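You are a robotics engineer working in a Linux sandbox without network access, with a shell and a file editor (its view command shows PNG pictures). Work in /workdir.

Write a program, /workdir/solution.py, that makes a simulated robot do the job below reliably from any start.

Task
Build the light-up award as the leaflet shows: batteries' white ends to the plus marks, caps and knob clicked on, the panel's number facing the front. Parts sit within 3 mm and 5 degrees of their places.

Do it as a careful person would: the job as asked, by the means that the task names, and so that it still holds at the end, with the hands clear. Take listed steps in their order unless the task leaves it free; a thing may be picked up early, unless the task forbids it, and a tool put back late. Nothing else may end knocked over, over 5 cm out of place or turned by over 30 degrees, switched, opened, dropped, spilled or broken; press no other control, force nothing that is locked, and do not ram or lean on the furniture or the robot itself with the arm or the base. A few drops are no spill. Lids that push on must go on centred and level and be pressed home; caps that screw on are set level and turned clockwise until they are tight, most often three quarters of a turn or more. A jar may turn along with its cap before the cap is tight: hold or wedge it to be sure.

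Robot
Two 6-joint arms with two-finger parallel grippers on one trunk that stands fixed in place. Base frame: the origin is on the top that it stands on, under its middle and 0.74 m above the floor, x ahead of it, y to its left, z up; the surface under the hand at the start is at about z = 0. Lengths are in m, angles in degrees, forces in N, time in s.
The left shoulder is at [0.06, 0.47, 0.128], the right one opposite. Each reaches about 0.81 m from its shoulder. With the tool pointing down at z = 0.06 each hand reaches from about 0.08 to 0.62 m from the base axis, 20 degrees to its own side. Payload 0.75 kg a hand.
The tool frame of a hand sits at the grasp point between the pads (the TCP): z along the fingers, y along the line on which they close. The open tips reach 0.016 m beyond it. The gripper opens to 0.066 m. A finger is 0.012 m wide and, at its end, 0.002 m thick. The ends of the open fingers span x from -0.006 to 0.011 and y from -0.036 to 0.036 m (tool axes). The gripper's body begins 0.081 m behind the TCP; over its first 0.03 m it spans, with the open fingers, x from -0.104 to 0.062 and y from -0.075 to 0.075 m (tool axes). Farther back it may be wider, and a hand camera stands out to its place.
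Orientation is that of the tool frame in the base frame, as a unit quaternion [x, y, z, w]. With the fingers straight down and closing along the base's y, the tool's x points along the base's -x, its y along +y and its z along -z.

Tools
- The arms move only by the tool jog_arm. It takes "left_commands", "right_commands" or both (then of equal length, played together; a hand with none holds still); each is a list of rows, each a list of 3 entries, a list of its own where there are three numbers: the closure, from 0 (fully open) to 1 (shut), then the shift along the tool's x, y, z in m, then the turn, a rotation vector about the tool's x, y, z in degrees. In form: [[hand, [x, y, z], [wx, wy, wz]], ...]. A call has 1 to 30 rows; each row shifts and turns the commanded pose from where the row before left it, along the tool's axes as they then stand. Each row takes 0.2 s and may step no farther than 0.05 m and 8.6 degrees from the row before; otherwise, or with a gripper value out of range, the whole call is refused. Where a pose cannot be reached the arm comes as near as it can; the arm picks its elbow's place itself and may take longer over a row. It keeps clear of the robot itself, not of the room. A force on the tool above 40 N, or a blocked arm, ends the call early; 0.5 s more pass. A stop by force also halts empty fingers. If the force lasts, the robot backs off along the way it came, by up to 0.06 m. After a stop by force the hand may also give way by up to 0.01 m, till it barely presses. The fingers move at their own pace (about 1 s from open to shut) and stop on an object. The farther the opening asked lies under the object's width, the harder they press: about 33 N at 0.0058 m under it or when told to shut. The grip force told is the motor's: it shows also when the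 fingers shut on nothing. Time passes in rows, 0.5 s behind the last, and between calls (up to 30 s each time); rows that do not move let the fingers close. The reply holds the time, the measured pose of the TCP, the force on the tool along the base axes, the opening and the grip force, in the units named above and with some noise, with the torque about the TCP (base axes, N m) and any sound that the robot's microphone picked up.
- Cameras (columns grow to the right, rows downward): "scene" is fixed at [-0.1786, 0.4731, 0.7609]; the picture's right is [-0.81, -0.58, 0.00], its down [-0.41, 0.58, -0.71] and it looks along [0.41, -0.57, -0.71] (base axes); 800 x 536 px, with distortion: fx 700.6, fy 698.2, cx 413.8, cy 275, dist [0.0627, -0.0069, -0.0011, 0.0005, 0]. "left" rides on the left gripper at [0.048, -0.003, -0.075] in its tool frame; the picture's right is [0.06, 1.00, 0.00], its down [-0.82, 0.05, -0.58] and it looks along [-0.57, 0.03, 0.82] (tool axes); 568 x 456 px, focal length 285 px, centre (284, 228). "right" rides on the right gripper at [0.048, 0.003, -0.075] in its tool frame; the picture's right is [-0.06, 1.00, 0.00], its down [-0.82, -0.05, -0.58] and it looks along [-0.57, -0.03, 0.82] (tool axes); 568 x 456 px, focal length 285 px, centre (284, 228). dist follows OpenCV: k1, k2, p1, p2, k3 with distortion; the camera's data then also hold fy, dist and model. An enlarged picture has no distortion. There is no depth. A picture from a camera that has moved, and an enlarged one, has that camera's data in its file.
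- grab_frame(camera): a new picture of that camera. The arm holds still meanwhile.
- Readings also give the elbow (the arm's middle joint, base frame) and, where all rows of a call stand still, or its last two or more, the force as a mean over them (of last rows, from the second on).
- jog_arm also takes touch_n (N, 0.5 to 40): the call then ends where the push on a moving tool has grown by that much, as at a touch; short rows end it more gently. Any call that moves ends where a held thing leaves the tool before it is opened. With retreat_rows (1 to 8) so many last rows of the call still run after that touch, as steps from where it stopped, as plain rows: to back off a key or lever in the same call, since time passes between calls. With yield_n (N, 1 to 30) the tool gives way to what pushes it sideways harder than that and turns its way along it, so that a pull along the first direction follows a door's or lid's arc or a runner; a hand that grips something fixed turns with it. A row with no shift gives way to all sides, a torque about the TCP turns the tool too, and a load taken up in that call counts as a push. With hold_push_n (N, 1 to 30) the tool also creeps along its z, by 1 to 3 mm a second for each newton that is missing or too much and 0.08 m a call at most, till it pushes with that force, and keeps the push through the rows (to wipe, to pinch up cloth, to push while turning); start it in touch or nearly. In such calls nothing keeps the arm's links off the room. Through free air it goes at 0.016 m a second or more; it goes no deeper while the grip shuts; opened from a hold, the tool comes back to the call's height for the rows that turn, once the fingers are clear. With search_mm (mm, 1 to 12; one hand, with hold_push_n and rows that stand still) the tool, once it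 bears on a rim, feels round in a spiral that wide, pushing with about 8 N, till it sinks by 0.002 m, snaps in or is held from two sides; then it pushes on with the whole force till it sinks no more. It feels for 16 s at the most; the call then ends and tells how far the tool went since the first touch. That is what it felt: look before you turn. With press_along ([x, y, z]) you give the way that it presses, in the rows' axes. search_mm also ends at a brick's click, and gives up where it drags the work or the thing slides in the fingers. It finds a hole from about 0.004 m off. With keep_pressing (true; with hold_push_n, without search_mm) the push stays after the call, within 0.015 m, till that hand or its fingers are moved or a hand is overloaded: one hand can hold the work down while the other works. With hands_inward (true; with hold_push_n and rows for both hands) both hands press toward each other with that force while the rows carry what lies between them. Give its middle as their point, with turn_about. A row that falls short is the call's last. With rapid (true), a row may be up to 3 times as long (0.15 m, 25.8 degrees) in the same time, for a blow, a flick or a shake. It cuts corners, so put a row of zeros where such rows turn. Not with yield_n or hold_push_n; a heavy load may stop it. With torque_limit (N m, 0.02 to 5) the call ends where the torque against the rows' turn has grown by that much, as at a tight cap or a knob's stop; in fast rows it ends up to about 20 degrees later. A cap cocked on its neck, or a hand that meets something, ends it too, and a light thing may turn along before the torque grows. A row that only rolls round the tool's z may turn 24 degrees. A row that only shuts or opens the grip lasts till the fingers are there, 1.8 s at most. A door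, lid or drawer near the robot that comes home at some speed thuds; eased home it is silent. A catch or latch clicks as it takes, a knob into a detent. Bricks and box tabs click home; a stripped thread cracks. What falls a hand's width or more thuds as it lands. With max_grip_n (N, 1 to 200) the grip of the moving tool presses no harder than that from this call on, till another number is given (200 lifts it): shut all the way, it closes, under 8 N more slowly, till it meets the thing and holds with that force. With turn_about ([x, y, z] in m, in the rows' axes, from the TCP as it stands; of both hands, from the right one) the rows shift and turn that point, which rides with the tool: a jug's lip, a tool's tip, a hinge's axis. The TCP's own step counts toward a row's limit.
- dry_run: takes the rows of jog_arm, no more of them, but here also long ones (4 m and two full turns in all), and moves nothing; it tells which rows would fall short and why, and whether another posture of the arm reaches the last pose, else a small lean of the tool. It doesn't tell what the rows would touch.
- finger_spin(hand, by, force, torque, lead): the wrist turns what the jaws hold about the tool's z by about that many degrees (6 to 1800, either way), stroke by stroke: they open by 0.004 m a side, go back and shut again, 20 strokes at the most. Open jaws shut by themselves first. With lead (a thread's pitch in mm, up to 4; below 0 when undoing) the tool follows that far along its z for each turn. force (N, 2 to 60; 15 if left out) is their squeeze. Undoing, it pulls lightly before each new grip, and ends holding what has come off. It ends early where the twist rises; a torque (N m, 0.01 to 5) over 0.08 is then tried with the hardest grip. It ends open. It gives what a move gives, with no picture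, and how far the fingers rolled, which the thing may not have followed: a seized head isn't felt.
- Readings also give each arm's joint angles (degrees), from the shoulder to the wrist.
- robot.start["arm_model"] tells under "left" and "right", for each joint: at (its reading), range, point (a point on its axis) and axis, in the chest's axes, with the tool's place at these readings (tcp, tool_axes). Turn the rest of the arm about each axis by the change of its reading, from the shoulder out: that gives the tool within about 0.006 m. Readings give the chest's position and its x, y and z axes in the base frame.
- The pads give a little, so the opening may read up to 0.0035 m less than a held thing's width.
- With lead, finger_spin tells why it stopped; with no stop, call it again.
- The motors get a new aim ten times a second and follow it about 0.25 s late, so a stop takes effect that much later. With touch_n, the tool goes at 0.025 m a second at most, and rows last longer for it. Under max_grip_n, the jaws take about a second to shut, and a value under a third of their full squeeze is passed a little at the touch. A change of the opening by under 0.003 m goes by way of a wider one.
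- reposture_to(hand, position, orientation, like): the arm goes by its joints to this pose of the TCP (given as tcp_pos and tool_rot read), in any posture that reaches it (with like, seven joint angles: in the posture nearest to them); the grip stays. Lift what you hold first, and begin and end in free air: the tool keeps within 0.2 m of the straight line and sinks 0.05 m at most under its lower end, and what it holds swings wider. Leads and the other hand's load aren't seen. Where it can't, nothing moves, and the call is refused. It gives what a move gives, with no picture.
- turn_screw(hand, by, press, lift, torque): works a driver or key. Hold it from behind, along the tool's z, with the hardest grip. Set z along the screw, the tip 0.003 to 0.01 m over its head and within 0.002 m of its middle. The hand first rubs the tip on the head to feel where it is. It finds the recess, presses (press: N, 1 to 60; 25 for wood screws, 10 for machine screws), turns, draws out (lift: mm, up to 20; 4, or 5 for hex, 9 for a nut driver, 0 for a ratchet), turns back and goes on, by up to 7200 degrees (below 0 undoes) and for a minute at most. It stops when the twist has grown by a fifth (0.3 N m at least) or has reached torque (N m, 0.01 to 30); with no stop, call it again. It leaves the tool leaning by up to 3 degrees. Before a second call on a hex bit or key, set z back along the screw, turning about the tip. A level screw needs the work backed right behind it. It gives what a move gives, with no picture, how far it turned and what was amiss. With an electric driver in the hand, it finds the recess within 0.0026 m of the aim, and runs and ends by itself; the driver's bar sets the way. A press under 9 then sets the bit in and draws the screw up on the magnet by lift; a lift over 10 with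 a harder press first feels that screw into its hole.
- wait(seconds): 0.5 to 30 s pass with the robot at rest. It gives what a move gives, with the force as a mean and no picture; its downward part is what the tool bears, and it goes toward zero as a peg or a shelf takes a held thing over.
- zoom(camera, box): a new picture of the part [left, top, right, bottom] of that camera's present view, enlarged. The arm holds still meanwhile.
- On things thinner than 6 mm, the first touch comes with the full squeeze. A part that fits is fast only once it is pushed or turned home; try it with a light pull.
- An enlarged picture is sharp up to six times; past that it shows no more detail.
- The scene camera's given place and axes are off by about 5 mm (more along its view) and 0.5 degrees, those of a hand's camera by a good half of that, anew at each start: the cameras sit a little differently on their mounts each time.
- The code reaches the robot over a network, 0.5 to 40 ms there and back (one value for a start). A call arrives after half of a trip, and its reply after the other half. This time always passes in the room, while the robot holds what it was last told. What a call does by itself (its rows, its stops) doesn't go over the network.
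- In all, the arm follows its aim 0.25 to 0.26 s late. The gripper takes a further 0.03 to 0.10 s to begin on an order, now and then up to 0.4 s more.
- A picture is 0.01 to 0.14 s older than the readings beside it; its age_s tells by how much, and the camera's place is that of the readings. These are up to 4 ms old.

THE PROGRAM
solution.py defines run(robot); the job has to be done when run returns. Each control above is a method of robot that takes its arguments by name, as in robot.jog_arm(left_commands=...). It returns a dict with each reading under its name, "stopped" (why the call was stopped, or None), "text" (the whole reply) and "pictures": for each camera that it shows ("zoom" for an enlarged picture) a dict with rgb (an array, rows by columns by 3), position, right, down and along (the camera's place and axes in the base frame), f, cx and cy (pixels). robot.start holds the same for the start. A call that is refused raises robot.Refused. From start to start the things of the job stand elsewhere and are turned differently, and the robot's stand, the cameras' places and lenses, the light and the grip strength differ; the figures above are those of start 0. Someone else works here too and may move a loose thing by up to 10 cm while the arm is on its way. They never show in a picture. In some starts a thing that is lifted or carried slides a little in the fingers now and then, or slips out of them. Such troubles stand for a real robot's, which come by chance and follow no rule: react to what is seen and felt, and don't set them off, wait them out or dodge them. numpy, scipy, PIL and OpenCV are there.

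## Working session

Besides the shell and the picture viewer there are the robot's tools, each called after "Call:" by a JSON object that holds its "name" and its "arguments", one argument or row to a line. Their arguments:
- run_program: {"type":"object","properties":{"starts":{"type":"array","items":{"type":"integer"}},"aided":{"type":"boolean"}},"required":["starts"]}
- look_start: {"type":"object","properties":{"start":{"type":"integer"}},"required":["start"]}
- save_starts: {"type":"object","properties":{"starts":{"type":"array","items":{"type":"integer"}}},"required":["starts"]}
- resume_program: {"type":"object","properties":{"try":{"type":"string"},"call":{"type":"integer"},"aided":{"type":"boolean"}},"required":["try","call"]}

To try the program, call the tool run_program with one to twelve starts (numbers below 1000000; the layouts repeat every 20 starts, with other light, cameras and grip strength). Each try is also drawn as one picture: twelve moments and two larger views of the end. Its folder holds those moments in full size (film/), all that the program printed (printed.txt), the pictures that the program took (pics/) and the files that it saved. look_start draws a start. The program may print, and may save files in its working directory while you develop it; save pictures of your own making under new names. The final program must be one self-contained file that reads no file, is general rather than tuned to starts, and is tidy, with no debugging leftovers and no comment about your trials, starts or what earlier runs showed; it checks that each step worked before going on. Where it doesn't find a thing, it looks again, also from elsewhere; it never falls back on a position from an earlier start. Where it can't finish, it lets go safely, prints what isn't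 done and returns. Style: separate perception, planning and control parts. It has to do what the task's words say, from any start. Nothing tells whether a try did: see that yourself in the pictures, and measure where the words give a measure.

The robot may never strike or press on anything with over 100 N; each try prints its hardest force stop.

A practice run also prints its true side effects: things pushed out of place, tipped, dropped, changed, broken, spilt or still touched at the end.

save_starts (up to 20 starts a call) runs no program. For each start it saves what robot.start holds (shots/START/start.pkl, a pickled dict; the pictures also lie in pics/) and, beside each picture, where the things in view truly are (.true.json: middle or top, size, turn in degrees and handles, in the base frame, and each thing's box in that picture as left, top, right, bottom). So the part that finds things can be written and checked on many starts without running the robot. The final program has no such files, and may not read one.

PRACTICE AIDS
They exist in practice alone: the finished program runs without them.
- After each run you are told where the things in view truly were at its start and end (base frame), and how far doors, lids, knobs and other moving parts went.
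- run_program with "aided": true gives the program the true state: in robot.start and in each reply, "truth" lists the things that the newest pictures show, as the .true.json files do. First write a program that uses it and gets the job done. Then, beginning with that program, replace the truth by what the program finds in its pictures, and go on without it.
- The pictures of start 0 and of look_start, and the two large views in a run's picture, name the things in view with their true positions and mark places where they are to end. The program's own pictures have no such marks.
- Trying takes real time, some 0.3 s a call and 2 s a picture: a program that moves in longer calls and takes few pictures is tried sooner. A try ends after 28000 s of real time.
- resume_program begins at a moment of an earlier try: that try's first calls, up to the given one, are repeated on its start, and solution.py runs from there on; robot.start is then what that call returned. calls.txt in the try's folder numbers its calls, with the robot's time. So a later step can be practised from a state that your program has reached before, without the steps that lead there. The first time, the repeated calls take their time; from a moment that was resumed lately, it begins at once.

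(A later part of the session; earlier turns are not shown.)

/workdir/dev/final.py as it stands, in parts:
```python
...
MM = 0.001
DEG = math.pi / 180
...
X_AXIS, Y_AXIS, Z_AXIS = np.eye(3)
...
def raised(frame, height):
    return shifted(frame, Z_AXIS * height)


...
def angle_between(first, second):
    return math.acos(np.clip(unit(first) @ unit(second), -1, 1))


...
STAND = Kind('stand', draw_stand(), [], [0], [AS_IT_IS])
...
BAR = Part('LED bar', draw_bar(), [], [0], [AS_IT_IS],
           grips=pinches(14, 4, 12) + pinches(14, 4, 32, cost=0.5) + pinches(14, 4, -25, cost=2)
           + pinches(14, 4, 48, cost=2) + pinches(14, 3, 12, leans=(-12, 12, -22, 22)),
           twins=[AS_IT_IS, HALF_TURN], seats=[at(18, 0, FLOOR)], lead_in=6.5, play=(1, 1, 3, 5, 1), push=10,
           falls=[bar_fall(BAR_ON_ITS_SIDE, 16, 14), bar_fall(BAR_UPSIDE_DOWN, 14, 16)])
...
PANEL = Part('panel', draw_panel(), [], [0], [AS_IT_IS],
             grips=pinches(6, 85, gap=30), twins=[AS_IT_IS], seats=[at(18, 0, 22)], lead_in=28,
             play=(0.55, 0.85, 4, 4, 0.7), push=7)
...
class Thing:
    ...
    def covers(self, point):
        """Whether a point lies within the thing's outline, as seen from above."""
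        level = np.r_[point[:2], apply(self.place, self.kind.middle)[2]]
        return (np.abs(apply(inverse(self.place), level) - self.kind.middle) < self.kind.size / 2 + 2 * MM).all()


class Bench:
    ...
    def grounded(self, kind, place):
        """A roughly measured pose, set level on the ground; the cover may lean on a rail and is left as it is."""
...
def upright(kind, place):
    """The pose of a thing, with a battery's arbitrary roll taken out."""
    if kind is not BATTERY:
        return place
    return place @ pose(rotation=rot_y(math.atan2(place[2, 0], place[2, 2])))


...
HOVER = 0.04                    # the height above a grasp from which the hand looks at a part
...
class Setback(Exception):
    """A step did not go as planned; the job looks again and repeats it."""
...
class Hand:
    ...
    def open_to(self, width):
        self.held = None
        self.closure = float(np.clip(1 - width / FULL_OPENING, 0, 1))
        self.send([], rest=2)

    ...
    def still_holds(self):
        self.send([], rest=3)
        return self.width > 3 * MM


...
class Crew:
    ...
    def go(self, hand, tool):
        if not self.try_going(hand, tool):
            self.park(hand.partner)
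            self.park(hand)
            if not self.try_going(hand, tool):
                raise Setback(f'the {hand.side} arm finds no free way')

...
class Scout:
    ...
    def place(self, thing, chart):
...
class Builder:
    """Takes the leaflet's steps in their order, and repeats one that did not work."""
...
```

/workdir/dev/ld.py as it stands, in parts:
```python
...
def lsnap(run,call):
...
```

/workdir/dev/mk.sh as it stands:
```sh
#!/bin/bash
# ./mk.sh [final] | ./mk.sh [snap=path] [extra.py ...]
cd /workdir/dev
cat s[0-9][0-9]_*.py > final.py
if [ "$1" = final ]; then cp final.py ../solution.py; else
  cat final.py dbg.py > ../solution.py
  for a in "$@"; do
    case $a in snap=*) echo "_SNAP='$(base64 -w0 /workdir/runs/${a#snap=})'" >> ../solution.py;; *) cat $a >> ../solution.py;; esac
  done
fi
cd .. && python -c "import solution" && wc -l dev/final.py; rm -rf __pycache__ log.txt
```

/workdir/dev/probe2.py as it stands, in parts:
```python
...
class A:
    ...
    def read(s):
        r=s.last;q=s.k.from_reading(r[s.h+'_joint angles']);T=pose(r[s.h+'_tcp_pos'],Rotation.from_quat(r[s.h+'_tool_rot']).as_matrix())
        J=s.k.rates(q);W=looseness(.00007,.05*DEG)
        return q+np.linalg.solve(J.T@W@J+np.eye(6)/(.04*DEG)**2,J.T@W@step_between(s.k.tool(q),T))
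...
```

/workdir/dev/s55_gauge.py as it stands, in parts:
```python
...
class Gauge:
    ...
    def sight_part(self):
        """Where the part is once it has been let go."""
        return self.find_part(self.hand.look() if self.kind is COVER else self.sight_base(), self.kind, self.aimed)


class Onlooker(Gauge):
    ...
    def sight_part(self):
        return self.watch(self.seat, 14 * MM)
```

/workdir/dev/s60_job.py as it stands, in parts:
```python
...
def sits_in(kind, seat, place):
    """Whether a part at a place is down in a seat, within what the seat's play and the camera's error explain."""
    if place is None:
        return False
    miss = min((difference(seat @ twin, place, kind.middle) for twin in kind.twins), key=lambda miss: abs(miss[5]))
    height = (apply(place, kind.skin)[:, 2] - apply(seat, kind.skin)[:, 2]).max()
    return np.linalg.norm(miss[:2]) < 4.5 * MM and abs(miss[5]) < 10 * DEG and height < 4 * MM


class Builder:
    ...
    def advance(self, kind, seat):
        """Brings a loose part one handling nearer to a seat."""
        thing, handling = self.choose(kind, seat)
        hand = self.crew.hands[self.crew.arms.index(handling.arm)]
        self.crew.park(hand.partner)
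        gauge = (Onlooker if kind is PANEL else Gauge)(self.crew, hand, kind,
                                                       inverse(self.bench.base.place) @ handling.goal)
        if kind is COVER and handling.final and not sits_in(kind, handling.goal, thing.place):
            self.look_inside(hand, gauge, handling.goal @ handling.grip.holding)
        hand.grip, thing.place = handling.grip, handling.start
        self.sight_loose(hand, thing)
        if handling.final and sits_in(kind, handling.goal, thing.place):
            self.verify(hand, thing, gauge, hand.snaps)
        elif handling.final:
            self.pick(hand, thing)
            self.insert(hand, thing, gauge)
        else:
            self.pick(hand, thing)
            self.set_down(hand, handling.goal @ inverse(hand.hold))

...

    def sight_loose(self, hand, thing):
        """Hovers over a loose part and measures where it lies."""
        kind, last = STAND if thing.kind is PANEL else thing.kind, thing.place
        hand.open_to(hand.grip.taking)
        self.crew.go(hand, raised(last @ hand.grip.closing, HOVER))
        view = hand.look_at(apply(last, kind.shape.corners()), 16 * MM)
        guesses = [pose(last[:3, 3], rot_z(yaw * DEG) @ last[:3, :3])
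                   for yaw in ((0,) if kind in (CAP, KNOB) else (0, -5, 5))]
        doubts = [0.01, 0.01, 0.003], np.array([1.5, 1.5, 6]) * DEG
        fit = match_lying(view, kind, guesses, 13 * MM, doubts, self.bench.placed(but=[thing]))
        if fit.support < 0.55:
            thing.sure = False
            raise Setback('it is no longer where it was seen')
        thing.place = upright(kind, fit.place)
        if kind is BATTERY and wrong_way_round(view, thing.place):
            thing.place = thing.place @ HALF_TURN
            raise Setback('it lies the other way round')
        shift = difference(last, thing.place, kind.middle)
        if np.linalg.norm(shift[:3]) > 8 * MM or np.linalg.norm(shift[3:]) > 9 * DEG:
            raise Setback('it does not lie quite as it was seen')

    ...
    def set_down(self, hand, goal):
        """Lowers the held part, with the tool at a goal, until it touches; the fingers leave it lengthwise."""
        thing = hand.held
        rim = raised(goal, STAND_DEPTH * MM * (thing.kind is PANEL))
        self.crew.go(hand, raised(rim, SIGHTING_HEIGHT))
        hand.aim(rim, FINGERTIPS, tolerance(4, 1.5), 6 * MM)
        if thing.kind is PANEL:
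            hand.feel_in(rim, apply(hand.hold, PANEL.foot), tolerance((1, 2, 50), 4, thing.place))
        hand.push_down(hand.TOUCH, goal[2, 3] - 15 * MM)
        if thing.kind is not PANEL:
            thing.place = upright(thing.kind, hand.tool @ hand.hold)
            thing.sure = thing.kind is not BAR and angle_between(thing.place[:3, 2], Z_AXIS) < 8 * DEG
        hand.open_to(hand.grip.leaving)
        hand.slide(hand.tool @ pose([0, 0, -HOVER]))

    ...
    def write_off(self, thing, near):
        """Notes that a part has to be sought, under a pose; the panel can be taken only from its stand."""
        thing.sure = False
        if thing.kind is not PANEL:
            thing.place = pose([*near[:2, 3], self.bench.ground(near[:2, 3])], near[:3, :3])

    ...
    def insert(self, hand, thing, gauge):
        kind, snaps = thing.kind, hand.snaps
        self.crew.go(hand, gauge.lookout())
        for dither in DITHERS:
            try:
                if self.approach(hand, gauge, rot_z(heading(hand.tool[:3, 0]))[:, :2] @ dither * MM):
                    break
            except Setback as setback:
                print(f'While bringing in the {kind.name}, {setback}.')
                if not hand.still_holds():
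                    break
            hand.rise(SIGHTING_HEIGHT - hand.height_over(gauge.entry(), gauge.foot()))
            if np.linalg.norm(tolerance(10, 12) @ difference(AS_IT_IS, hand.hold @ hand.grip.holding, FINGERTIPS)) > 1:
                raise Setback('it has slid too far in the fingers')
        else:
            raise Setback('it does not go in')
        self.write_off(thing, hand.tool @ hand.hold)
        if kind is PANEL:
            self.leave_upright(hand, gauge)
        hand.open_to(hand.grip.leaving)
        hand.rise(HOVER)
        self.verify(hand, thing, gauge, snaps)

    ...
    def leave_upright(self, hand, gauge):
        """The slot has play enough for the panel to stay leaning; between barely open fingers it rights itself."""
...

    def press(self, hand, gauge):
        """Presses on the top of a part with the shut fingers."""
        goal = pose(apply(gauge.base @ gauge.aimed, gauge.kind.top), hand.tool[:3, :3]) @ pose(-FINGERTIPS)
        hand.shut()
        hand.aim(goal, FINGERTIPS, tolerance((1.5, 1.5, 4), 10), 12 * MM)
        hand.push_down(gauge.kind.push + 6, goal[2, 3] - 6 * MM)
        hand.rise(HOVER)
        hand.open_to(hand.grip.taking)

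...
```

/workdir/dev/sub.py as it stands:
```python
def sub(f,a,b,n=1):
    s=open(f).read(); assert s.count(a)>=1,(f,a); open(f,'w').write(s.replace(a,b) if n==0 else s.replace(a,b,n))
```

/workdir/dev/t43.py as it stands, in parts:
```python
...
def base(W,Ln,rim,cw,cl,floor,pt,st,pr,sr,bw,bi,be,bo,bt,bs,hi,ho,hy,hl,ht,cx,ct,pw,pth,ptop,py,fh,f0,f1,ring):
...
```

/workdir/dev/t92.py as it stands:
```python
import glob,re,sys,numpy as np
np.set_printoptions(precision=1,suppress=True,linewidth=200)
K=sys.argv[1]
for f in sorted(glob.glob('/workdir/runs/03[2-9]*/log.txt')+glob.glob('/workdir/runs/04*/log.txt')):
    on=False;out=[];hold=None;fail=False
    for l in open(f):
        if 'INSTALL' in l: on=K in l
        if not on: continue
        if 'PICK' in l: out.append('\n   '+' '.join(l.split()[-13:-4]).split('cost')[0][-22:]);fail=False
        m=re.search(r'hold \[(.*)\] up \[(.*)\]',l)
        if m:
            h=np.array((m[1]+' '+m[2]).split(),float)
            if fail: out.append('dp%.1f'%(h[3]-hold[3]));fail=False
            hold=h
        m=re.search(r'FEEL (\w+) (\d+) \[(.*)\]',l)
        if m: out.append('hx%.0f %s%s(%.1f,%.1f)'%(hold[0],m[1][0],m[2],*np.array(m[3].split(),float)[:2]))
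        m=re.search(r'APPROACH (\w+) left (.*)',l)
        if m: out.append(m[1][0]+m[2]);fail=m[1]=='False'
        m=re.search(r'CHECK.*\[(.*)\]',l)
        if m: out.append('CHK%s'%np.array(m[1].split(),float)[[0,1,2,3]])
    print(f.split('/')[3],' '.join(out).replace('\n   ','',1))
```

```bash
cd /workdir/dev && sed -n 326,338p ../runs/037_start186/log.txt | cut -c1-150; python - <<'E'
exec(open('ld.py').read())
b=lsnap('037_start186',274)
for t in b.bench.parts[1:3]: print(t.place,t.sure)
E
python t92.py cap | tail -14; python t92.py knob | tail -14; python t92.py LED | tail -14
```

```text
[264]   aimed [-1.45 -1.08  0.38 -0.71  0.13  0.06]
[265]     l push_down [261.4 -92.8  38.3] b -0.4 w 13.0 part [-103.3    0.3   10.4]
[266]     l push_down [261.7 -93.3  38. ] b -0.2 w 13.0 part [-103.    -0.3   10.1]
[267]     l push_down [261.3 -92.2  34. ] b -1.0 w 13.0 part [-103.4    0.8    6.1]
[268]     l push_down [261.9 -93.3  34.2] b -2.9 w 13.0 part [-102.9   -0.3    6.3]
[269]     l push_down [262.4 -94.4  34.3] b -0.9 w 13.0 part [-102.4   -1.5    6.5]
[270]     l push_down [262.5 -94.7  33. ] b 3.5 w 13.0 part [-102.2   -1.8    5.2]
[271]     l push_down [262.6 -94.9  32.6] b 8.2 w 13.0 part [-102.1   -2.1    4.8]
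[272]     l ease_off [263.2 -96.2  32.5] b 3.8 w 13.0 part [-101.4   -3.4    4.7]
[273]     l open_to [263.2 -96.4  32.3] b 0.4 w 23.0
[274]     l follow [261.7 -88.8  62.4] b -5.8 w 23.0
[274] INSTALL battery [-18.   -27.5   17.25] cpu 47
[274] REVIEW
[[ 1.   -0.    0.    0.35]
 [ 0.    1.    0.   -0.07]
 [ 0.    0.    1.    0.03]
 [ 0.    0.    0.    1.  ]] True
[[-1.    0.01 -0.    0.26]
 [-0.01 -1.    0.02 -0.1 ]
 [ 0.    0.02  1.    0.02]
 [ 0.    0.    0.    1.  ]] True
   ap right final tilt 0  hx3 T7(-0.3,-0.0) T0.6 CHK[-0.1  0.6 -1.2 -0.3]
037_start198 ap right final tilt 0  hx2 T18(0.1,-0.7) T0.9 CHK[-0.1 -0.3 -0.9  0.1] 
   ap right final tilt 0  hx1 T10(0.3,0.1) T0.7 CHK[ 0.2  0.4 -1.1 -0.6]
037_start199 p right final tilt 10  hx6 T13(0.1,-0.2) T0.6 CHK[ 0.1  0.3 -0.5  0.2] 
   ap right STOP tilt 20  
   ap right final tilt 1  hx2 T6(-0.6,-0.3) T0.8 CHK[-0.1  0.2 -1.1 -1.2]
037_start200 p right final tilt 10  hx4 T6(-0.5,-0.3) T0.6 CHK[-0.1 -0.1 -0.  -0.7] 
   ap right final tilt 0  hx2 T9(0.0,0.0) T0.5 CHK[-0.2  0.3 -1.3 -0.8]
037_start201 ap right final tilt 0  hx1 T10(-0.8,-0.6) T-0.8 CHK[-0.  -0.3 -0.7  0.1] 
   ap right final tilt 0  hx2 T8(-0.5,0.1) T-0.1 CHK[ 0.2  0.5 -1.4 -0.6]
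037_start202 p right final tilt 10  hx4 T14(0.1,-0.0) T0.8 CHK[ 0.2 -0.  -0.1 -0.3] 
   ap right final tilt 0  hx2 T9(-0.0,-0.1) T0.9 CHK[-0.1  0.3 -1.  -0.8]
037_start203 ap left final tilt 10  hx4 T17(0.7,0.2) T-0.7 CHK[ 0.4  0.1 -0.5  0.9] 
   ap right final tilt 0  hx3 T12(0.0,-0.3) T0.3 CHK[-0.1  0.3 -1.4 -1.1]
036_start193 ob right final tilt 0  hx2 T8(0.5,-0.0) T-0.5 CHK[ 0.3 -0.2  1.  -0.4]
036_start194 ob right final tilt 0  hx3 T6(-0.4,0.3) T-3.4 CHK[ 0.5  0.3 -2.   0.1]
037_start183 ob right final tilt 0  hx2 T7(-0.1,0.1) T-1.7 CHK[ 0.1 -0.3  1.3 -0.9]
037_start186 ob right final tilt 0  hx2 T4(-0.3,-0.2) T-0.0 CHK[0.1 0.1 0.2 0.5]
037_start191 ob right final tilt 0  hx3 T14(0.3,0.0) T-0.5 CHK[-0.4  0.2  0.9  0.9]
037_start195 ob right final tilt 0  hx3 T10(-0.3,-0.1) T0.1 CHK[0.2 0.  0.1 0.2]
037_start196 ob right final tilt 0  hx3 T3(0.1,-0.1) T-0.1 CHK[-0.2 -0.1  0.7  0.5]
037_start197 ob right final tilt 0  hx3 T10(0.1,0.0) T0.0 CHK[-0.  -0.1  0.7 -0. ]
037_start198 ob right final tilt 0  hx3 T5(-0.3,-0.3) T0.2 CHK[-0.1 -0.   0.5  0.4]
037_start199 ob right final tilt 0  hx1 T7(-0.1,-0.1) T1.6 CHK[-0.5 -0.2  1.7 -0.2]
037_start200 ob right final tilt 0  hx3 T7(-0.2,-0.0) T-0.2 CHK[ 0.1 -0.3  1.  -0.2]
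037_start201 ob right final tilt 0  hx4 T14(0.1,0.2) T-0.0 CHK[-0.3 -0.   0.8  0.5]
037_start202 ob right final tilt 0  hx1 T6(-0.2,-0.3) T0.4 CHK[ 0.1 -0.1  0.1  0.3]
037_start203 ob right final tilt 0  hx2 T6(-0.1,-0.2) T-0.9 CHK[ 0.2 -0.3  2.  -0.8]
    bar left STOP tilt 0  
   r right final tilt 35  hx-22 T3(-1.8,-2.2) T1.1 CHK[ 0.4  1.6 -0.7  0.4]
037_start191 ar left final tilt 28  hx-11 T6(0.3,0.4) T-0.2 CHK[ 0.1 -0.7 -0.3 -0. ]
037_start195 bar left final tilt 0  
   ar left final tilt 20  hx-5 T8(-0.9,0.6) T-0.1 CHK[ 0.1 -0.5 -0.3 -0.3]
037_start196 ar right final tilt 0  
   ar right final tilt 0  hx-8 T7(-0.5,-0.4) T-0.2 CHK[ 0.8  0.9 -0.5  0.6]
037_start197 ar left final tilt 20  hx-23 T5(-0.1,0.1) F2.8 dp2.9 hx-24 T6(0.4,-0.4) T0.0 CHK[ 0.3 -1.  -0.3 -0.2]
037_start198 r right final tilt 10  hx-8 T5(-0.1,0.2) T-0.6 CHK[ 0.7  0.5 -0.4 -0.2]
037_start199 ar right final tilt 0  hx-10 T5(-0.6,-0.5) T-0.3 CHK[ 0.6  0.9 -0.3  0.4]
037_start200 ar right final tilt 0  hx-11 T7(0.3,0.0) T0.3 CHK[ 0.2  0.9 -0.3  0.5]
037_start201 ar left final tilt 20  hx-24 T9(0.8,0.1) T0.6 CHK[ 0.4 -0.4  0.1  0. ]
037_start202 bar left final tilt 0  hx-9 T4(-0.2,-0.2) T-0.2 CHK[ 0.9 -0.8 -0.2 -0.3]
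037_start203 bar left final tilt 0  hx-11 T11(-0.5,0.8) T-0.4 CHK[-0.4  0.6 -0.1 -0.3]
```

```bash
cd /workdir/dev && python - <<'E'
from sub import sub
sub('s60_job.py','''            thing.place = upright(thing.kind, hand.tool @ hand.hold)
            thing.sure = thing.kind is not BAR and angle_between(thing.place[:3, 2], Z_AXIS) < 8 * DEG
''','''            place = upright(thing.kind, hand.tool @ hand.hold)
            thing.place = self.bench.grounded(thing.kind, place)
            thing.sure = thing.kind is not BAR and angle_between(place[:3, 2], Z_AXIS) < 8 * DEG
''')
sub('s60_job.py','''        doubts = [0.01, 0.01, 0.003], np.array([1.5, 1.5, 6]) * DEG
''','''        fallen = last[2, 2] < 0.7       # its edges then tell its height less well than the ground does
        doubts = np.array([10, 10, 0.4 if fallen else 3]) * MM, np.array([1.5, 1.5, 6]) * DEG
''')
E
grep -h "fit#.* pin" ../runs/037*/log.txt | awk '{print $3,$5,$7,$9,$10,$11,$12}' | column -c 200; grep -h "APPROACH False" ../runs/037*/log.txt | wc -l;  grep -h "APPROACH True" ../runs/037*/log.txt | wc -l; grep -c PRESS ../runs/037*/log.txt | tr '\n' ' '; grep -h "CHECK panel" ../runs/037*/log.txt
```

```text
2
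96
../runs/037_start183/log.txt:0 ../runs/037_start186/log.txt:0 ../runs/037_start191/log.txt:0 ../runs/037_start195/log.txt:0 ../runs/037_start196/log.txt:0 ../runs/037_start197/log.txt:0 ../runs/037_start198/log.txt:0 ../runs/037_start199/log.txt:0 ../runs/037_start200/log.txt:0 ../runs/037_start201/log.txt:0 ../runs/037_start202/log.txt:0 ../runs/037_start203/log.txt:0 [491] CHECK panel [ 0.59 -0.52  0.63  0.02  0.11 -0.09]
[500] CHECK panel [ 0.62 -0.49  0.48  0.05  0.18 -0.08]
[594] CHECK panel [-0.01 -0.49  0.71  0.05  0.09  0.01]
[602] CHECK panel [ 0.02 -0.5   0.69 -0.03  0.06 -0.08]
[498] CHECK panel [ 0.7  -0.54  0.66  0.21  0.08  0.04]
[505] CHECK panel [ 0.72 -0.6   0.63  0.03  0.03 -0.02]
[569] CHECK panel [ 0.69 -0.03  0.66  0.15  0.12  0.14]
[579] CHECK panel [ 0.7  -0.04  0.56  0.03  0.21  0.11]
[465] CHECK panel [ 0.26 -0.56  0.7   0.21 -0.05  0.17]
[473] CHECK panel [ 0.29 -0.58  0.65  0.08 -0.01  0.12]
[449] CHECK panel [ 0.78  0.1   0.61  2.19 -0.44 -0.28]
[457] CHECK panel [ 0.18 -0.46  0.58  0.11  0.12  0.  ]
[434] CHECK panel [-0.22 -0.22  0.8   0.14  0.08 -0.02]
[442] CHECK panel [-0.23 -0.24  0.78 -0.04  0.03 -0.07]
[425] CHECK panel [ 0.52 -0.54  0.74  0.09 -0.02 -0.01]
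[433] CHECK panel [ 0.51 -0.55  0.64  0.08  0.05 -0.03]
[453] CHECK panel [ 0.23 -0.35  0.6  -0.03  0.11 -0.05]
[462] CHECK panel [ 0.23 -0.42  0.54 -0.01  0.17 -0.05]
[439] CHECK panel [ 0.43 -0.48  0.61  0.13  0.04 -0.03]
[447] CHECK panel [ 0.44 -0.55  0.67  0.    0.04 -0.06]
[449] CHECK panel [ 0.    0.11  0.58  0.04  0.09 -0.03]
[457] CHECK panel [ 0.01  0.08  0.55 -0.03  0.16 -0.03]
[446] CHECK panel [ 0.17  0.36  0.68  0.54 -0.12 -0.35]
[455] CHECK panel [-1.21 -1.56  1.43  0.42 -0.01 -0.53]bash: column: command not found
```

```bash
cd /workdir/dev && grep -h "fit#.* pin" ../runs/037*/log.txt | sed 's/.*pin/pin/; s/ sd.*//' | cut -c1-42 | paste - - - -; grep -h "FEEL" ../runs/037*/log.txt | awk '{print $4}' | sort -n | uniq -c | tr '\n' ' '
```

```text
pin0 sup 1.00 n 87 d [-0.8 -0.7  0.   0.  	pin1 sup 0.79 n 87 d [-0.6 -0.5 -0.   0.  	pin2 sup 0.94 n 58 d [-0.3 -0.7  0.   0.  	pin0 sup 0.97 n 87 d [-0.9 -1.  -0.1 -0.  
pin1 sup 0.88 n 87 d [-0.7 -1.  -0.   0.  	pin2 sup 1.00 n 58 d [-0.7 -0.8 -0.   0.  	pin0 sup 0.94 n 87 d [-0.8 -0.7 -0.1 -0.  	pin1 sup 0.99 n 87 d [-0.7 -0.5 -0.1  0.  
pin2 sup 1.00 n 58 d [-0.6 -0.5  0.  -0.  	pin0 sup 0.98 n 87 d [-0.4 -0.  -0.1 -0.  	pin1 sup 0.90 n 87 d [-0.8 -0.1 -0.1  0.  	pin1 sup 0.97 n 87 d [-0.9 -0.1 -0.1  0.  
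pin1 sup 0.94 n 87 d [-0.8 -0.1 -0.1  0.  	pin2 sup 1.00 n 58 d [-0.8 -0.1  0.   0.  	pin0 sup 1.00 n 87 d [-0.5 -0.1 -0.1 -0.  	pin1 sup 1.00 n 87 d [-0.2  0.2 -0.1  0.  
pin2 sup 1.00 n 58 d [-0.2  0.2  0.   0.  	pin0 sup 1.00 n 87 d [ 0.1 -0.8 -0.  -0.  	pin1 sup 0.69 n 87 d [ 0.1 -0.6 -0.   0.  	pin2 sup 1.00 n 58 d [ 0.3 -0.8  0.  -0.  
pin0 sup 1.00 n 87 d [-0.3 -0.7 -0.1 -0.  	pin1 sup 0.91 n 87 d [-0.2 -0.4 -0.   0.  	pin2 sup 1.00 n 58 d [-0.3 -0.3 -0.   0.  	pin0 sup 0.98 n 87 d [ 0.4  0.2 -0.1 -0.  
pin1 sup 0.73 n 87 d [ 0.4  0.3 -0.   0.  	pin2 sup 1.00 n 58 d [1.1 0.3 0.  0.  0.  	pin0 sup 1.00 n 87 d [-0.7 -0.5 -0.  -0.  	pin1 sup 0.77 n 87 d [-0.4 -0.1 -0.   0.  
pin2 sup 1.00 n 58 d [-0.4 -0.3 -0.  -0.  	pin0 sup 0.98 n 87 d [-0.7 -1.1 -0.1 -0.  	pin1 sup 0.95 n 87 d [-0.  -0.6 -0.   0.  	pin2 sup 1.00 n 58 d [-0.2 -0.8 -0.   0.  
pin0 sup 0.98 n 87 d [-0.1 -0.3 -0.1 -0.  	pin1 sup 0.72 n 87 d [-0.2 -0.5 -0.   0.  	pin2 sup 1.00 n 58 d [-0.2 -0.5 -0.   0.  	pin0 sup 1.00 n 87 d [-0.7 -0.5  0.  -0.  
pin1 sup 0.68 n 87 d [-0.6 -0.4  0.  -0.  	pin2 sup 0.88 n 58 d [-0.4 -0.6  0.  -0.  		
      4 3       9 4      14 5      13 6      13 7       7 8      10 9       4 10       5 11       3 12       4 13       4 14       2 15       2 17       1 18       1 19       1 20       1 22 
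```

```bash
cd /workdir/dev && python - <<'E'
from sub import sub
sub('s60_job.py','''        self.sight_loose(hand, thing)
        if handling.final and sits_in''','''        self.sight_before_taking(hand, thing, gauge)
        if handling.final and sits_in''')
sub('s60_job.py','''    def sight_loose(self, hand, thing):
        """Hovers over a loose part and measures where it lies."""
        kind, last = STAND if thing.kind is PANEL else thing.kind, thing.place
        hand.open_to(hand.grip.taking)
        self.crew.go(hand, raised(last @ hand.grip.closing, HOVER))
        view''','''    def sight_before_taking(self, hand, thing, gauge):
        """Hovers over a part and measures where it is; a panel that was left in the slot is seen by the other hand."""
        hand.open_to(hand.grip.taking)
        self.crew.go(hand, raised(thing.place @ hand.grip.closing, HOVER))
        if thing.kind is PANEL and self.bench.base.covers(thing.place[:3, 3]):
            self.note_at_seat(thing, gauge.sight_part())
        else:
            self.sight_loose(hand, thing)

    def sight_loose(self, hand, thing):
        kind, last = STAND if thing.kind is PANEL else thing.kind, thing.place
        view''')
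sub('s60_job.py','''        self.write_off(thing, hand.tool @ hand.hold)
        if kind is PANEL:
            self.leave_upright(hand, gauge)
        hand.open_to''','''        if kind is PANEL and hand.still_holds():
            thing.place = self.bench.base.place @ gauge.seat
            self.leave_upright(hand, gauge)
        else:
            self.write_off(thing, hand.tool @ hand.hold)
        hand.open_to''')
sub('s60_job.py','''        if place is None:
            raise Setback('it is not to be seen in its seat')
        thing.place, thing.sure = self.bench.base.place @ place, True
        if not sits_in''','''        self.note_at_seat(thing, place)
        if not sits_in''')
sub('s60_job.py','''    def press(self, hand, gauge):''','''    def note_at_seat(self, thing, place):
        if place is None:
            raise Setback('it is not to be seen in its seat')
        thing.place, thing.sure = self.bench.base.place @ place, True

    def press(self, hand, gauge):''')
E
sed -n 165,200p s60_job.py
```

```text
            thing.place = self.bench.grounded(thing.kind, place)
            thing.sure = thing.kind is not BAR and angle_between(place[:3, 2], Z_AXIS) < 8 * DEG
        hand.open_to(hand.grip.leaving)
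        hand.slide(hand.tool @ pose([0, 0, -HOVER]))

    def free_hands(self):
        """Puts back what a hand still holds after a setback, and notes where anything fell that it lost."""
        for hand in self.crew.hands:
            if hand.held and hand.still_holds():
                self.set_down(hand, hand.taken_at)
            elif hand.held:
                self.write_off(hand.held, hand.tool @ hand.hold)
                hand.open_to(hand.grip.taking)

    def write_off(self, thing, near):
        """Notes that a part has to be sought, under a pose; the panel can be taken only from its stand."""
        thing.sure = False
        if thing.kind is not PANEL:
            thing.place = pose([*near[:2, 3], self.bench.ground(near[:2, 3])], near[:3, :3])

    # ---- building a part in

    def insert(self, hand, thing, gauge):
        kind, snaps = thing.kind, hand.snaps
        self.crew.go(hand, gauge.lookout())
        for dither in DITHERS:
            try:
                if self.approach(hand, gauge, rot_z(heading(hand.tool[:3, 0]))[:, :2] @ dither * MM):
                    break
            except Setback as setback:
                print(f'While bringing in the {kind.name}, {setback}.')
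                if not hand.still_holds():
                    break
            hand.rise(SIGHTING_HEIGHT - hand.height_over(gauge.entry(), gauge.foot()))
            if np.linalg.norm(tolerance(10, 12) @ difference(AS_IT_IS, hand.hold @ hand.grip.holding, FINGERTIPS)) > 1:
                raise Setback('it has slid too far in the fingers')
```

```bash
cd /workdir/dev && cat > e7.py <<'E'
_n=dict(v=0,s=0)
_note=Builder.note_at_seat
def _bad(b,thing,place):
    if thing.kind is PANEL and _n['v']==0: _n['v']=1;place=None
    _note(b,thing,place)
Builder.note_at_seat=_bad
_si=sits_in
def sits_in(kind,seat,place):
    r=_si(kind,seat,place)
    if kind is PANEL and r and _n['s']==0: _n['s']=1;return False
    return r
E
./mk.sh e7.py
```

```text
2406 dev/final.py
```

Call:
{"name": "run_program", "arguments": {
  "starts": [204,209]
}}

```text
start 204: the program ran to its end; ended at 1034 s after 580 calls; force stops 0; side effects: none; picture: runs/038_start204/film.png
truly, at the start (base frame, m): led bar middle [0.346, -0.079, 0.023], turned 82.0 degrees; slotted cover middle [0.352, -0.323, 0.033], turned 73.0 degrees; engraved panel middle [0.392, 0.25, 0.082], turned -90.0 degrees; teal battery middle [0.473, 0.279, 0.007], turned -70.0 degrees; teal battery middle [0.365, 0.091, 0.022], turned 161.0 degrees; dome cap middle [0.191, -0.141, 0.022], turned -69.0 degrees; dome cap middle [0.201, -0.228, 0.022], turned 51.0 degrees; dimmer knob middle [0.192, -0.31, 0.023], turned -90.0 degrees; light base middle [0.257, 0.0, 0.038], turned -90.0 degrees; light kit board middle [0.277, 0.0, 0.019], turned -90.0 degrees; light-up award leaflet middle [0.563, -0.048, 0.133], turned -92.0 degrees
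truly, at the end (base frame, m): led bar middle [0.276, 0.001, 0.029], turned 90.0 degrees; slotted cover middle [0.257, 0.0, 0.054], turned -90.0 degrees; engraved panel middle [0.275, -0.001, 0.104], turned -90.0 degrees; teal battery middle [0.24, 0.029, 0.032], turned -90.0 degrees; dome cap middle [0.276, 0.082, 0.058], turned 141.0 degrees; dome cap middle [0.276, -0.08, 0.058], turned 98.0 degrees; dimmer knob middle [0.23, -0.08, 0.06], turned -91.0 degrees
While fitting the cap, the right arm stopped: stopped in row 8 (right hand): the held thing left the tool; the commanded pose is now the measured one.
While fitting the panel, it is not to be seen in its seat.
The award is built.

start 209: the program ran to its end; ended at 1176 s after 715 calls; force stops 0; side effects: none; picture: runs/038_start209/film.png
truly, at the start (base frame, m): led bar middle [0.427, 0.41, 0.023], turned 48.0 degrees; slotted cover middle [0.451, -0.119, 0.034], turned 94.0 degrees; engraved panel middle [0.492, 0.35, 0.082], turned -90.0 degrees; teal battery middle [0.22, 0.246, 0.022], turned -14.0 degrees; teal battery middle [0.155, 0.274, 0.007], turned -73.0 degrees; dome cap middle [0.285, -0.034, 0.022], turned -119.0 degrees; dome cap middle [0.304, -0.085, 0.022], turned 82.0 degrees; dimmer knob middle [0.304, -0.22, 0.023], turned 149.0 degrees; light base middle [0.357, 0.1, 0.038], turned -90.0 degrees; light kit board middle [0.377, 0.1, 0.019], turned -90.0 degrees
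truly, at the end (base frame, m): led bar middle [0.376, 0.102, 0.029], turned -90.0 degrees; slotted cover middle [0.359, 0.102, 0.054], turned -90.0 degrees; engraved panel middle [0.376, 0.103, 0.104], turned -90.0 degrees; dome cap middle [0.376, 0.182, 0.058], turned 108.0 degrees; dome cap middle [0.376, 0.02, 0.058], turned -172.0 degrees; dimmer knob middle [0.33, 0.02, 0.06], turned 44.0 degrees
While fitting the panel, it is not to be seen in its seat.
The award is built.
```

```bash
cd /workdir/dev && grep -n "SETBACK\|PICK\|APPROACH\|CHECK\|FEEL" ../runs/038_start209/log.txt | cut -c1-130; ls ../runs/038_start209 ../runs/038_start209/film; python -c "
from PIL import Image
print(Image.open('../runs/038_start209/film.png').size)"
```

```text
65:[80] PICK LED bar left final tilt 10 cost 1.1 [427.5  417.92  15.  ]
107:[113] FEEL True 8 [ 0.18  0.52  3.54 -0.38  0.64  0.17]
114:[119] APPROACH True left 1.0
120:[122] CHECK LED bar [ 0.81 -0.86 -0.13 -0.2   0.12  0.11]
122:[122] PICK battery left final tilt 0 cost 0.3 [222.33 252.98  22.25]
163:[154] FEEL True 9 [-0.31  1.39  4.22  0.27  0.19  0.07]
173:[161] APPROACH True left -0.2
179:[164] CHECK battery [ 0.25  0.11 -0.    0.53  0.    0.3 ]
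181:[164] PICK battery left final tilt 0 cost 0.3 [154.21 281.96   7.25]
222:[198] FEEL True 8 [-0.34  0.9   3.1   0.5   0.04  0.01]
232:[206] APPROACH True left -0.2
238:[209] CHECK battery [ 0.21  0.1  -0.22  0.02  0.    0.12]
240:[209] PICK cover left STOP tilt 42 cost 6.7 [ 450.57 -114.59   22.41]
270:[233] PICK cover left final tilt 2 cost 0.1 [417.44 353.94  12.72]
350:[300] FEEL True 39 [-0.54  1.28  6.1   0.37 -0.34 -0.18]
357:[306] APPROACH True left -0.6
362:[309] CHECK cover [ 1.4   1.77 -0.49 -0.37  0.13  0.41]
364:[309] PICK cap left final tilt 0 cost 0.2 [286.28 -28.22  15.  ]
408:[346] FEEL False 15 [-0.55  0.46  2.19  0.57  0.08  3.65]
409:[346] APPROACH False left 5.8
447:[377] FEEL True 16 [-0.36 -0.14  2.81 -0.11 -0.47 -2.26]
456:[384] APPROACH True left -3.9
462:[387] CHECK cap [ 0.46 -1.24 -2.58 -0.27 -0.79  0.04]
464:[387] PICK cap right final tilt 10 cost 0.5 [304.44 -81.15  15.  ]
508:[426] FEEL True 9 [-0.12  0.27  3.03  0.32  0.26 -0.55]
515:[431] APPROACH True left 0.2
521:[434] CHECK cap [-0.06 -0.02  1.39 -1.43  0.05 -0.05]
523:[434] PICK knob right final tilt 10 cost 0.4 [ 306.42 -216.89   15.  ]
569:[474] FEEL True 11 [-0.24 -0.53  2.88 -0.14  0.29 -0.38]
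574:[477] APPROACH True left 0.3
580:[480] CHECK knob [-0.02  0.1  -0.66  0.56  0.18  0.52]
582:[480] PICK panel left final tilt 0 cost 0.1 [493.94 354.38  15.  ]
633:[528] FEEL True 12 [ 0.23  0.26  2.84  0.08 -0.1  -0.1 ]
643:[537] APPROACH False left 3.8
675:[565] FEEL True 6 [-0.35 -0.52  2.82 -0.21  0.12 -0.3 ]
687:[576] APPROACH True left 0.6
699:[586] CHECK panel [ 2.12 -0.6   0.58  0.29  2.1   0.02]
712:[597] CHECK panel [ 0.05 -0.61  0.7   0.13  0.06  0.08]
723:[606] CHECK panel [ 0.12 -0.62  0.66  0.03  0.1  -0.02]
724:[606] SETBACK it is not to be seen in its seat
726:[606] PICK panel left final tilt 0 cost 0.1 [376.4  104.63  37.  ]
738:[618] CHECK panel [ 0.1  -0.65  0.72  0.06  0.11  0.01]
786:[661] FEEL True 10 [-0.44 -0.27  2.68  0.01 -0.17 -0.05]
797:[671] APPROACH True left 0.5
809:[681] CHECK panel [ 1.9   0.78  0.61  0.09  1.78 -0.02]
821:[691] CHECK panel [ 1.89  0.72  0.65  0.21  1.77 -0.  ]
834:[702] CHECK panel [ 0.12  0.78  0.83  0.37 -0.06 -0.12]
845:[711] CHECK panel [-0.01  0.72  0.73  0.1   0.09 -0.03]
../runs/038_start209:
calls.txt
film
film.png
fits
hist.pkl
log.txt
pics
printed.txt
snap_122.pkl
snap_164.pkl
snap_209.pkl
snap_233.pkl
snap_309.pkl
snap_387.pkl
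snap_434.pkl
snap_480.pkl
snap_606.pkl
snap_80.pkl
solution.py

../runs/038_start209/film:
00_0s.png
01_36s.png
02_85s.png
03_126s.png
04_201s.png
05_281s.png
06_393s.png
07_542s.png
08_739s.png
09_868s.png
10_1018s.png
11_1176s.png
(1280, 1000)
```

View /workdir/runs/038_start209/film.png

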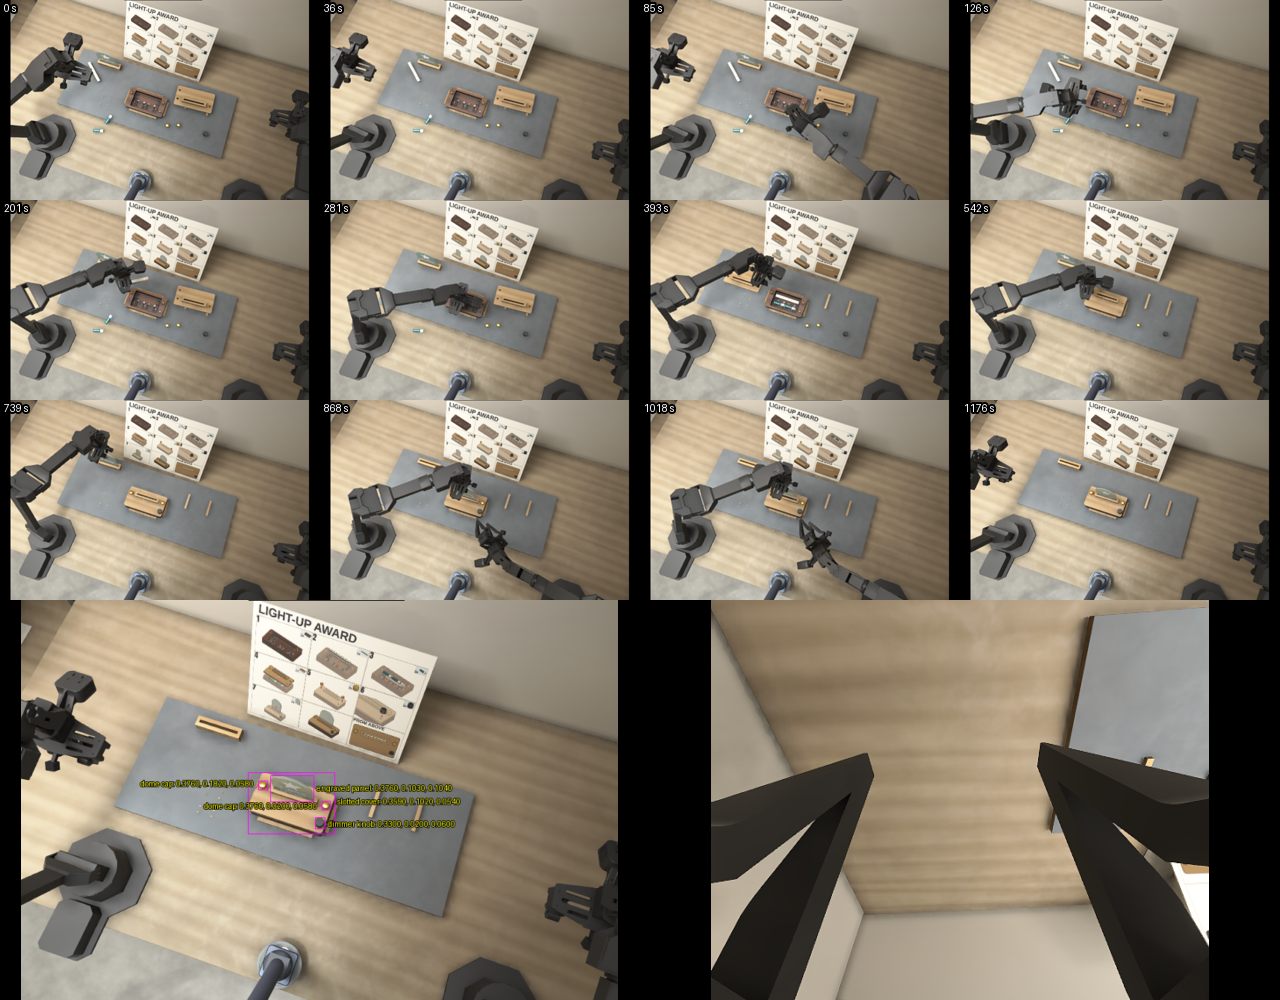

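```bash
cd /workdir/dev && ./mk.sh final && cat > lint.py <<'E'
import ast,collections,re
src=open('/workdir/solution.py').read();t=ast.parse(src)
use=collections.Counter()
for n in ast.walk(t):
    if isinstance(n,ast.Name) and isinstance(n.ctx,ast.Load): use[n.id]+=1
    if isinstance(n,ast.Attribute) and isinstance(n.ctx,ast.Load): use[n.attr]+=1
for n in ast.walk(t):
    if isinstance(n,(ast.FunctionDef,ast.ClassDef)) and not use[n.name] and not n.name.startswith('__'): print('unused def',n.name,n.lineno)
    if isinstance(n,ast.Name) and isinstance(n.ctx,ast.Store) and not use[n.id] and n.id!='_': print('unused name',n.id,n.lineno)
    if isinstance(n,ast.Attribute) and isinstance(n.ctx,ast.Store) and not use[n.attr]: print('unused attr',n.attr,n.lineno)
    if isinstance(n,ast.FunctionDef):
        names={m.id for m in ast.walk(n) if isinstance(m,ast.Name) and isinstance(m.ctx,ast.Load)}
        for a in n.args.args+n.args.kwonlyargs:
            if a.arg not in names and a.arg not in('self','cls'): print('unused arg',n.name,a.arg)
        for m in ast.walk(n):
            if isinstance(m,ast.Name) and isinstance(m.ctx,ast.Store) and m.id not in names and m.id!='_': print('unused local',n.name,m.id)
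    if isinstance(n,(ast.Import,ast.ImportFrom)):
        for a in n.names:
            if not use[(a.asname or a.name)]: print('unused import',a.name)
top={n.name for n in t.body if isinstance(n,(ast.FunctionDef,ast.ClassDef))}
for n in ast.walk(t):
    if isinstance(n,ast.FunctionDef):
        loc={m.id for m in ast.walk(n) if isinstance(m,ast.Name) and isinstance(m.ctx,ast.Store)}|{a.arg for a in n.args.args}
        if loc&top: print('shadows',n.name,loc&top)
for i,l in enumerate(src.split('\n'),1):
    if len(l)>120 or l!=l.rstrip(): print('long',i,len(l))
E
python lint.py; grep -n "#" ../solution.py | grep -v "# ===" | cut -c1-150
```

```text
2406 dev/final.py
unused local survey_poses y
unused def run 2399
unused def spread 891
shadows looking_at {'upright'}
long 1983 121
26:# Geometry
180:        self.edges = np.zeros((0, 14))      # point, tangent, the two faces' normals, outline only, weight
333:# The kit and the hand, drawn in millimetres
334:# The base's frame stands under its middle: x to the back, y to the left, z up.
341:PINS = ((POSTS[0], 3.95, 43.7), (POSTS[1], 3.95, 43.7), (SHAFT, 2.97, 44.7))       # centre, radius, top
343:BRINK = 12      # the middle of a thing that lies on the table is farther from the board than this
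345:STAND_SPOT, STAND_OUTLINE, STAND_DEPTH = (135, 250), rectangle(-14, 14, -60, 60), 22        # it is part of the board
347:UPRIGHT_FACE = np.array([[0, 0, -1], [-1, 0, 0], [0, 1, 0]], float)     # seen from the front: right, up, hither
398:PIN_SHAPES = [draw_pin(Shape(0.6), *pin, foot=36, foot_weight=0) for pin in PINS]       # what sticks out of the cover
540:FINGERTIPS = np.array([3.4, 0, 16.5]) * MM       # midway between the fingers' ends
582:# The tool's pose in the part's frame as the jaws close, and once the part lies flat against them; the part's width
583:# there; the openings for taking it and for letting it go; and how much the grip is to be avoided.
730:# Perception: pictures, and fitting a shape's edges to them
734:TONE_FLOOR = 25         # added to all tones, so that the grain of dark parts makes no contrast
746:        self.riders = list(riders)       # shapes that stand in the way, placed in the camera's frame
957:        score /= max(len(bins), 0.6 * len(sampled[0].points), 10)       # a pose that hides its edges gains nothing
983:# Perception: finding things by their paints, and confirming them by their edges
1176:# Perception: calibrating the arms on the base
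1268:# Planning: clearance, routes and places to look from
1271:HORIZON = 0.04       # clearances beyond this all count the same
1273:STRAY_TOP = BOARD_TOP + 0.012       # as high as things may lie that have been moved unseen
1378:CLEAR_RAY = unit([-0.2, 0, 1])      # in the tool's axes: the middle of what a hand's camera sees above the fingertips
1423:# Planning: which hand takes a part, and how
1426:HOVER = 0.04                    # the height above a grasp from which the hand looks at a part
1427:SIGHTING_HEIGHT = 0.025         # the height above a seat's rim from which a held part is measured against it
1430:# Start and goal are poses of the part; a handling that is not final ends at a stop on the board.
1513:# Control: one soft arm with its gripper and camera
1529:    PLAY = np.array([0.3, 2.1, 0.7, 0.4, 0.55, 0.4]) * DEG          # a turning joint trails its command by half of this
1530:    SLACK = np.array([0.1, 0.8, 0.2, 0.12, 0.16, 0.12]) * DEG       # half of what a command surely has to make up
1531:    SCATTER = np.array([0.04, 0.13, 0.1, 0.1, 0.12, 0.12]) * DEG    # a nudged joint sticks and slips by about this
1533:    STIFFNESS = np.array([90, 430, 400, 80, 73, 20])                # N m / rad
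1534:    SHOULDER_FRICTION = 1.7                                         # N m, as it shows in the force reading
1535:    FINE_JOINTS = (0, 3, 4, 5)                                      # shoulder and elbow move in larger jerks
1536:    TOUCH = 4.0                                                     # N
1537:    ENTERED = 2.5 * MM                                              # a part so far below a rim is surely past it
1549:        self.held, self.hold = None, None       # the thing in the fingers, and its pose in the tool's frame
1550:        self.grip, self.taken_at = None, None   # how it was taken, and where the tool then stood
1552:    # ---- readings
1584:    # ---- pictures
1612:    # ---- moves
1630:            self.partner.take(reply)        # an arm that stands still creeps toward its command
1752:    # ---- the gripper
1769:# Control: both arms at the table, getting about and looking around
1827:    BAR_RESTS = (AS_IT_IS, BAR_ON_ITS_SIDE, HALF_TURN @ BAR_ON_ITS_SIDE, BAR_UPSIDE_DOWN)       # the likeliest first
1883:        if thing.kind is PANEL:         # it is clear, and is found by its stand
1948:# Perception at work: measuring a part in the fingers, and its seat
1975:        self.base = self.bench.base.place       # as this hand's readings have it
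1976:        self.seat = self.aimed = seat           # in the base's frame: as drawn, and as seen
1999:        if self.kind is not COVER:      # it hides the base, which was therefore sighted with the empty hand
2056:    AZIMUTHS = np.array([[60, 52, 67, 45, 74], [108, 101, 115, 122, 130]]) * DEG       # from the front
2117:# The job
2120:TRIES = 10              # handlings and setbacks for one seat
2121:REPEAT_COST = 1.5       # the surcharge on a hand for each try that it has had at a part, after the first
2122:DITHERS = ((0, 0), (0.7, 0), (-0.7, 0), (0, 0), (0, 0.6), (0, -0.6))    # mm along and across the jaws, by approach
2149:        self.uses = collections.Counter()       # of each arm, since the last part was built in
2217:    # ---- taking a part, and putting it down
2233:        fallen = last[2, 2] < 0.7       # its edges then tell its height less well than the ground does
2298:    # ---- building a part in
2382:    # ---- the end
```

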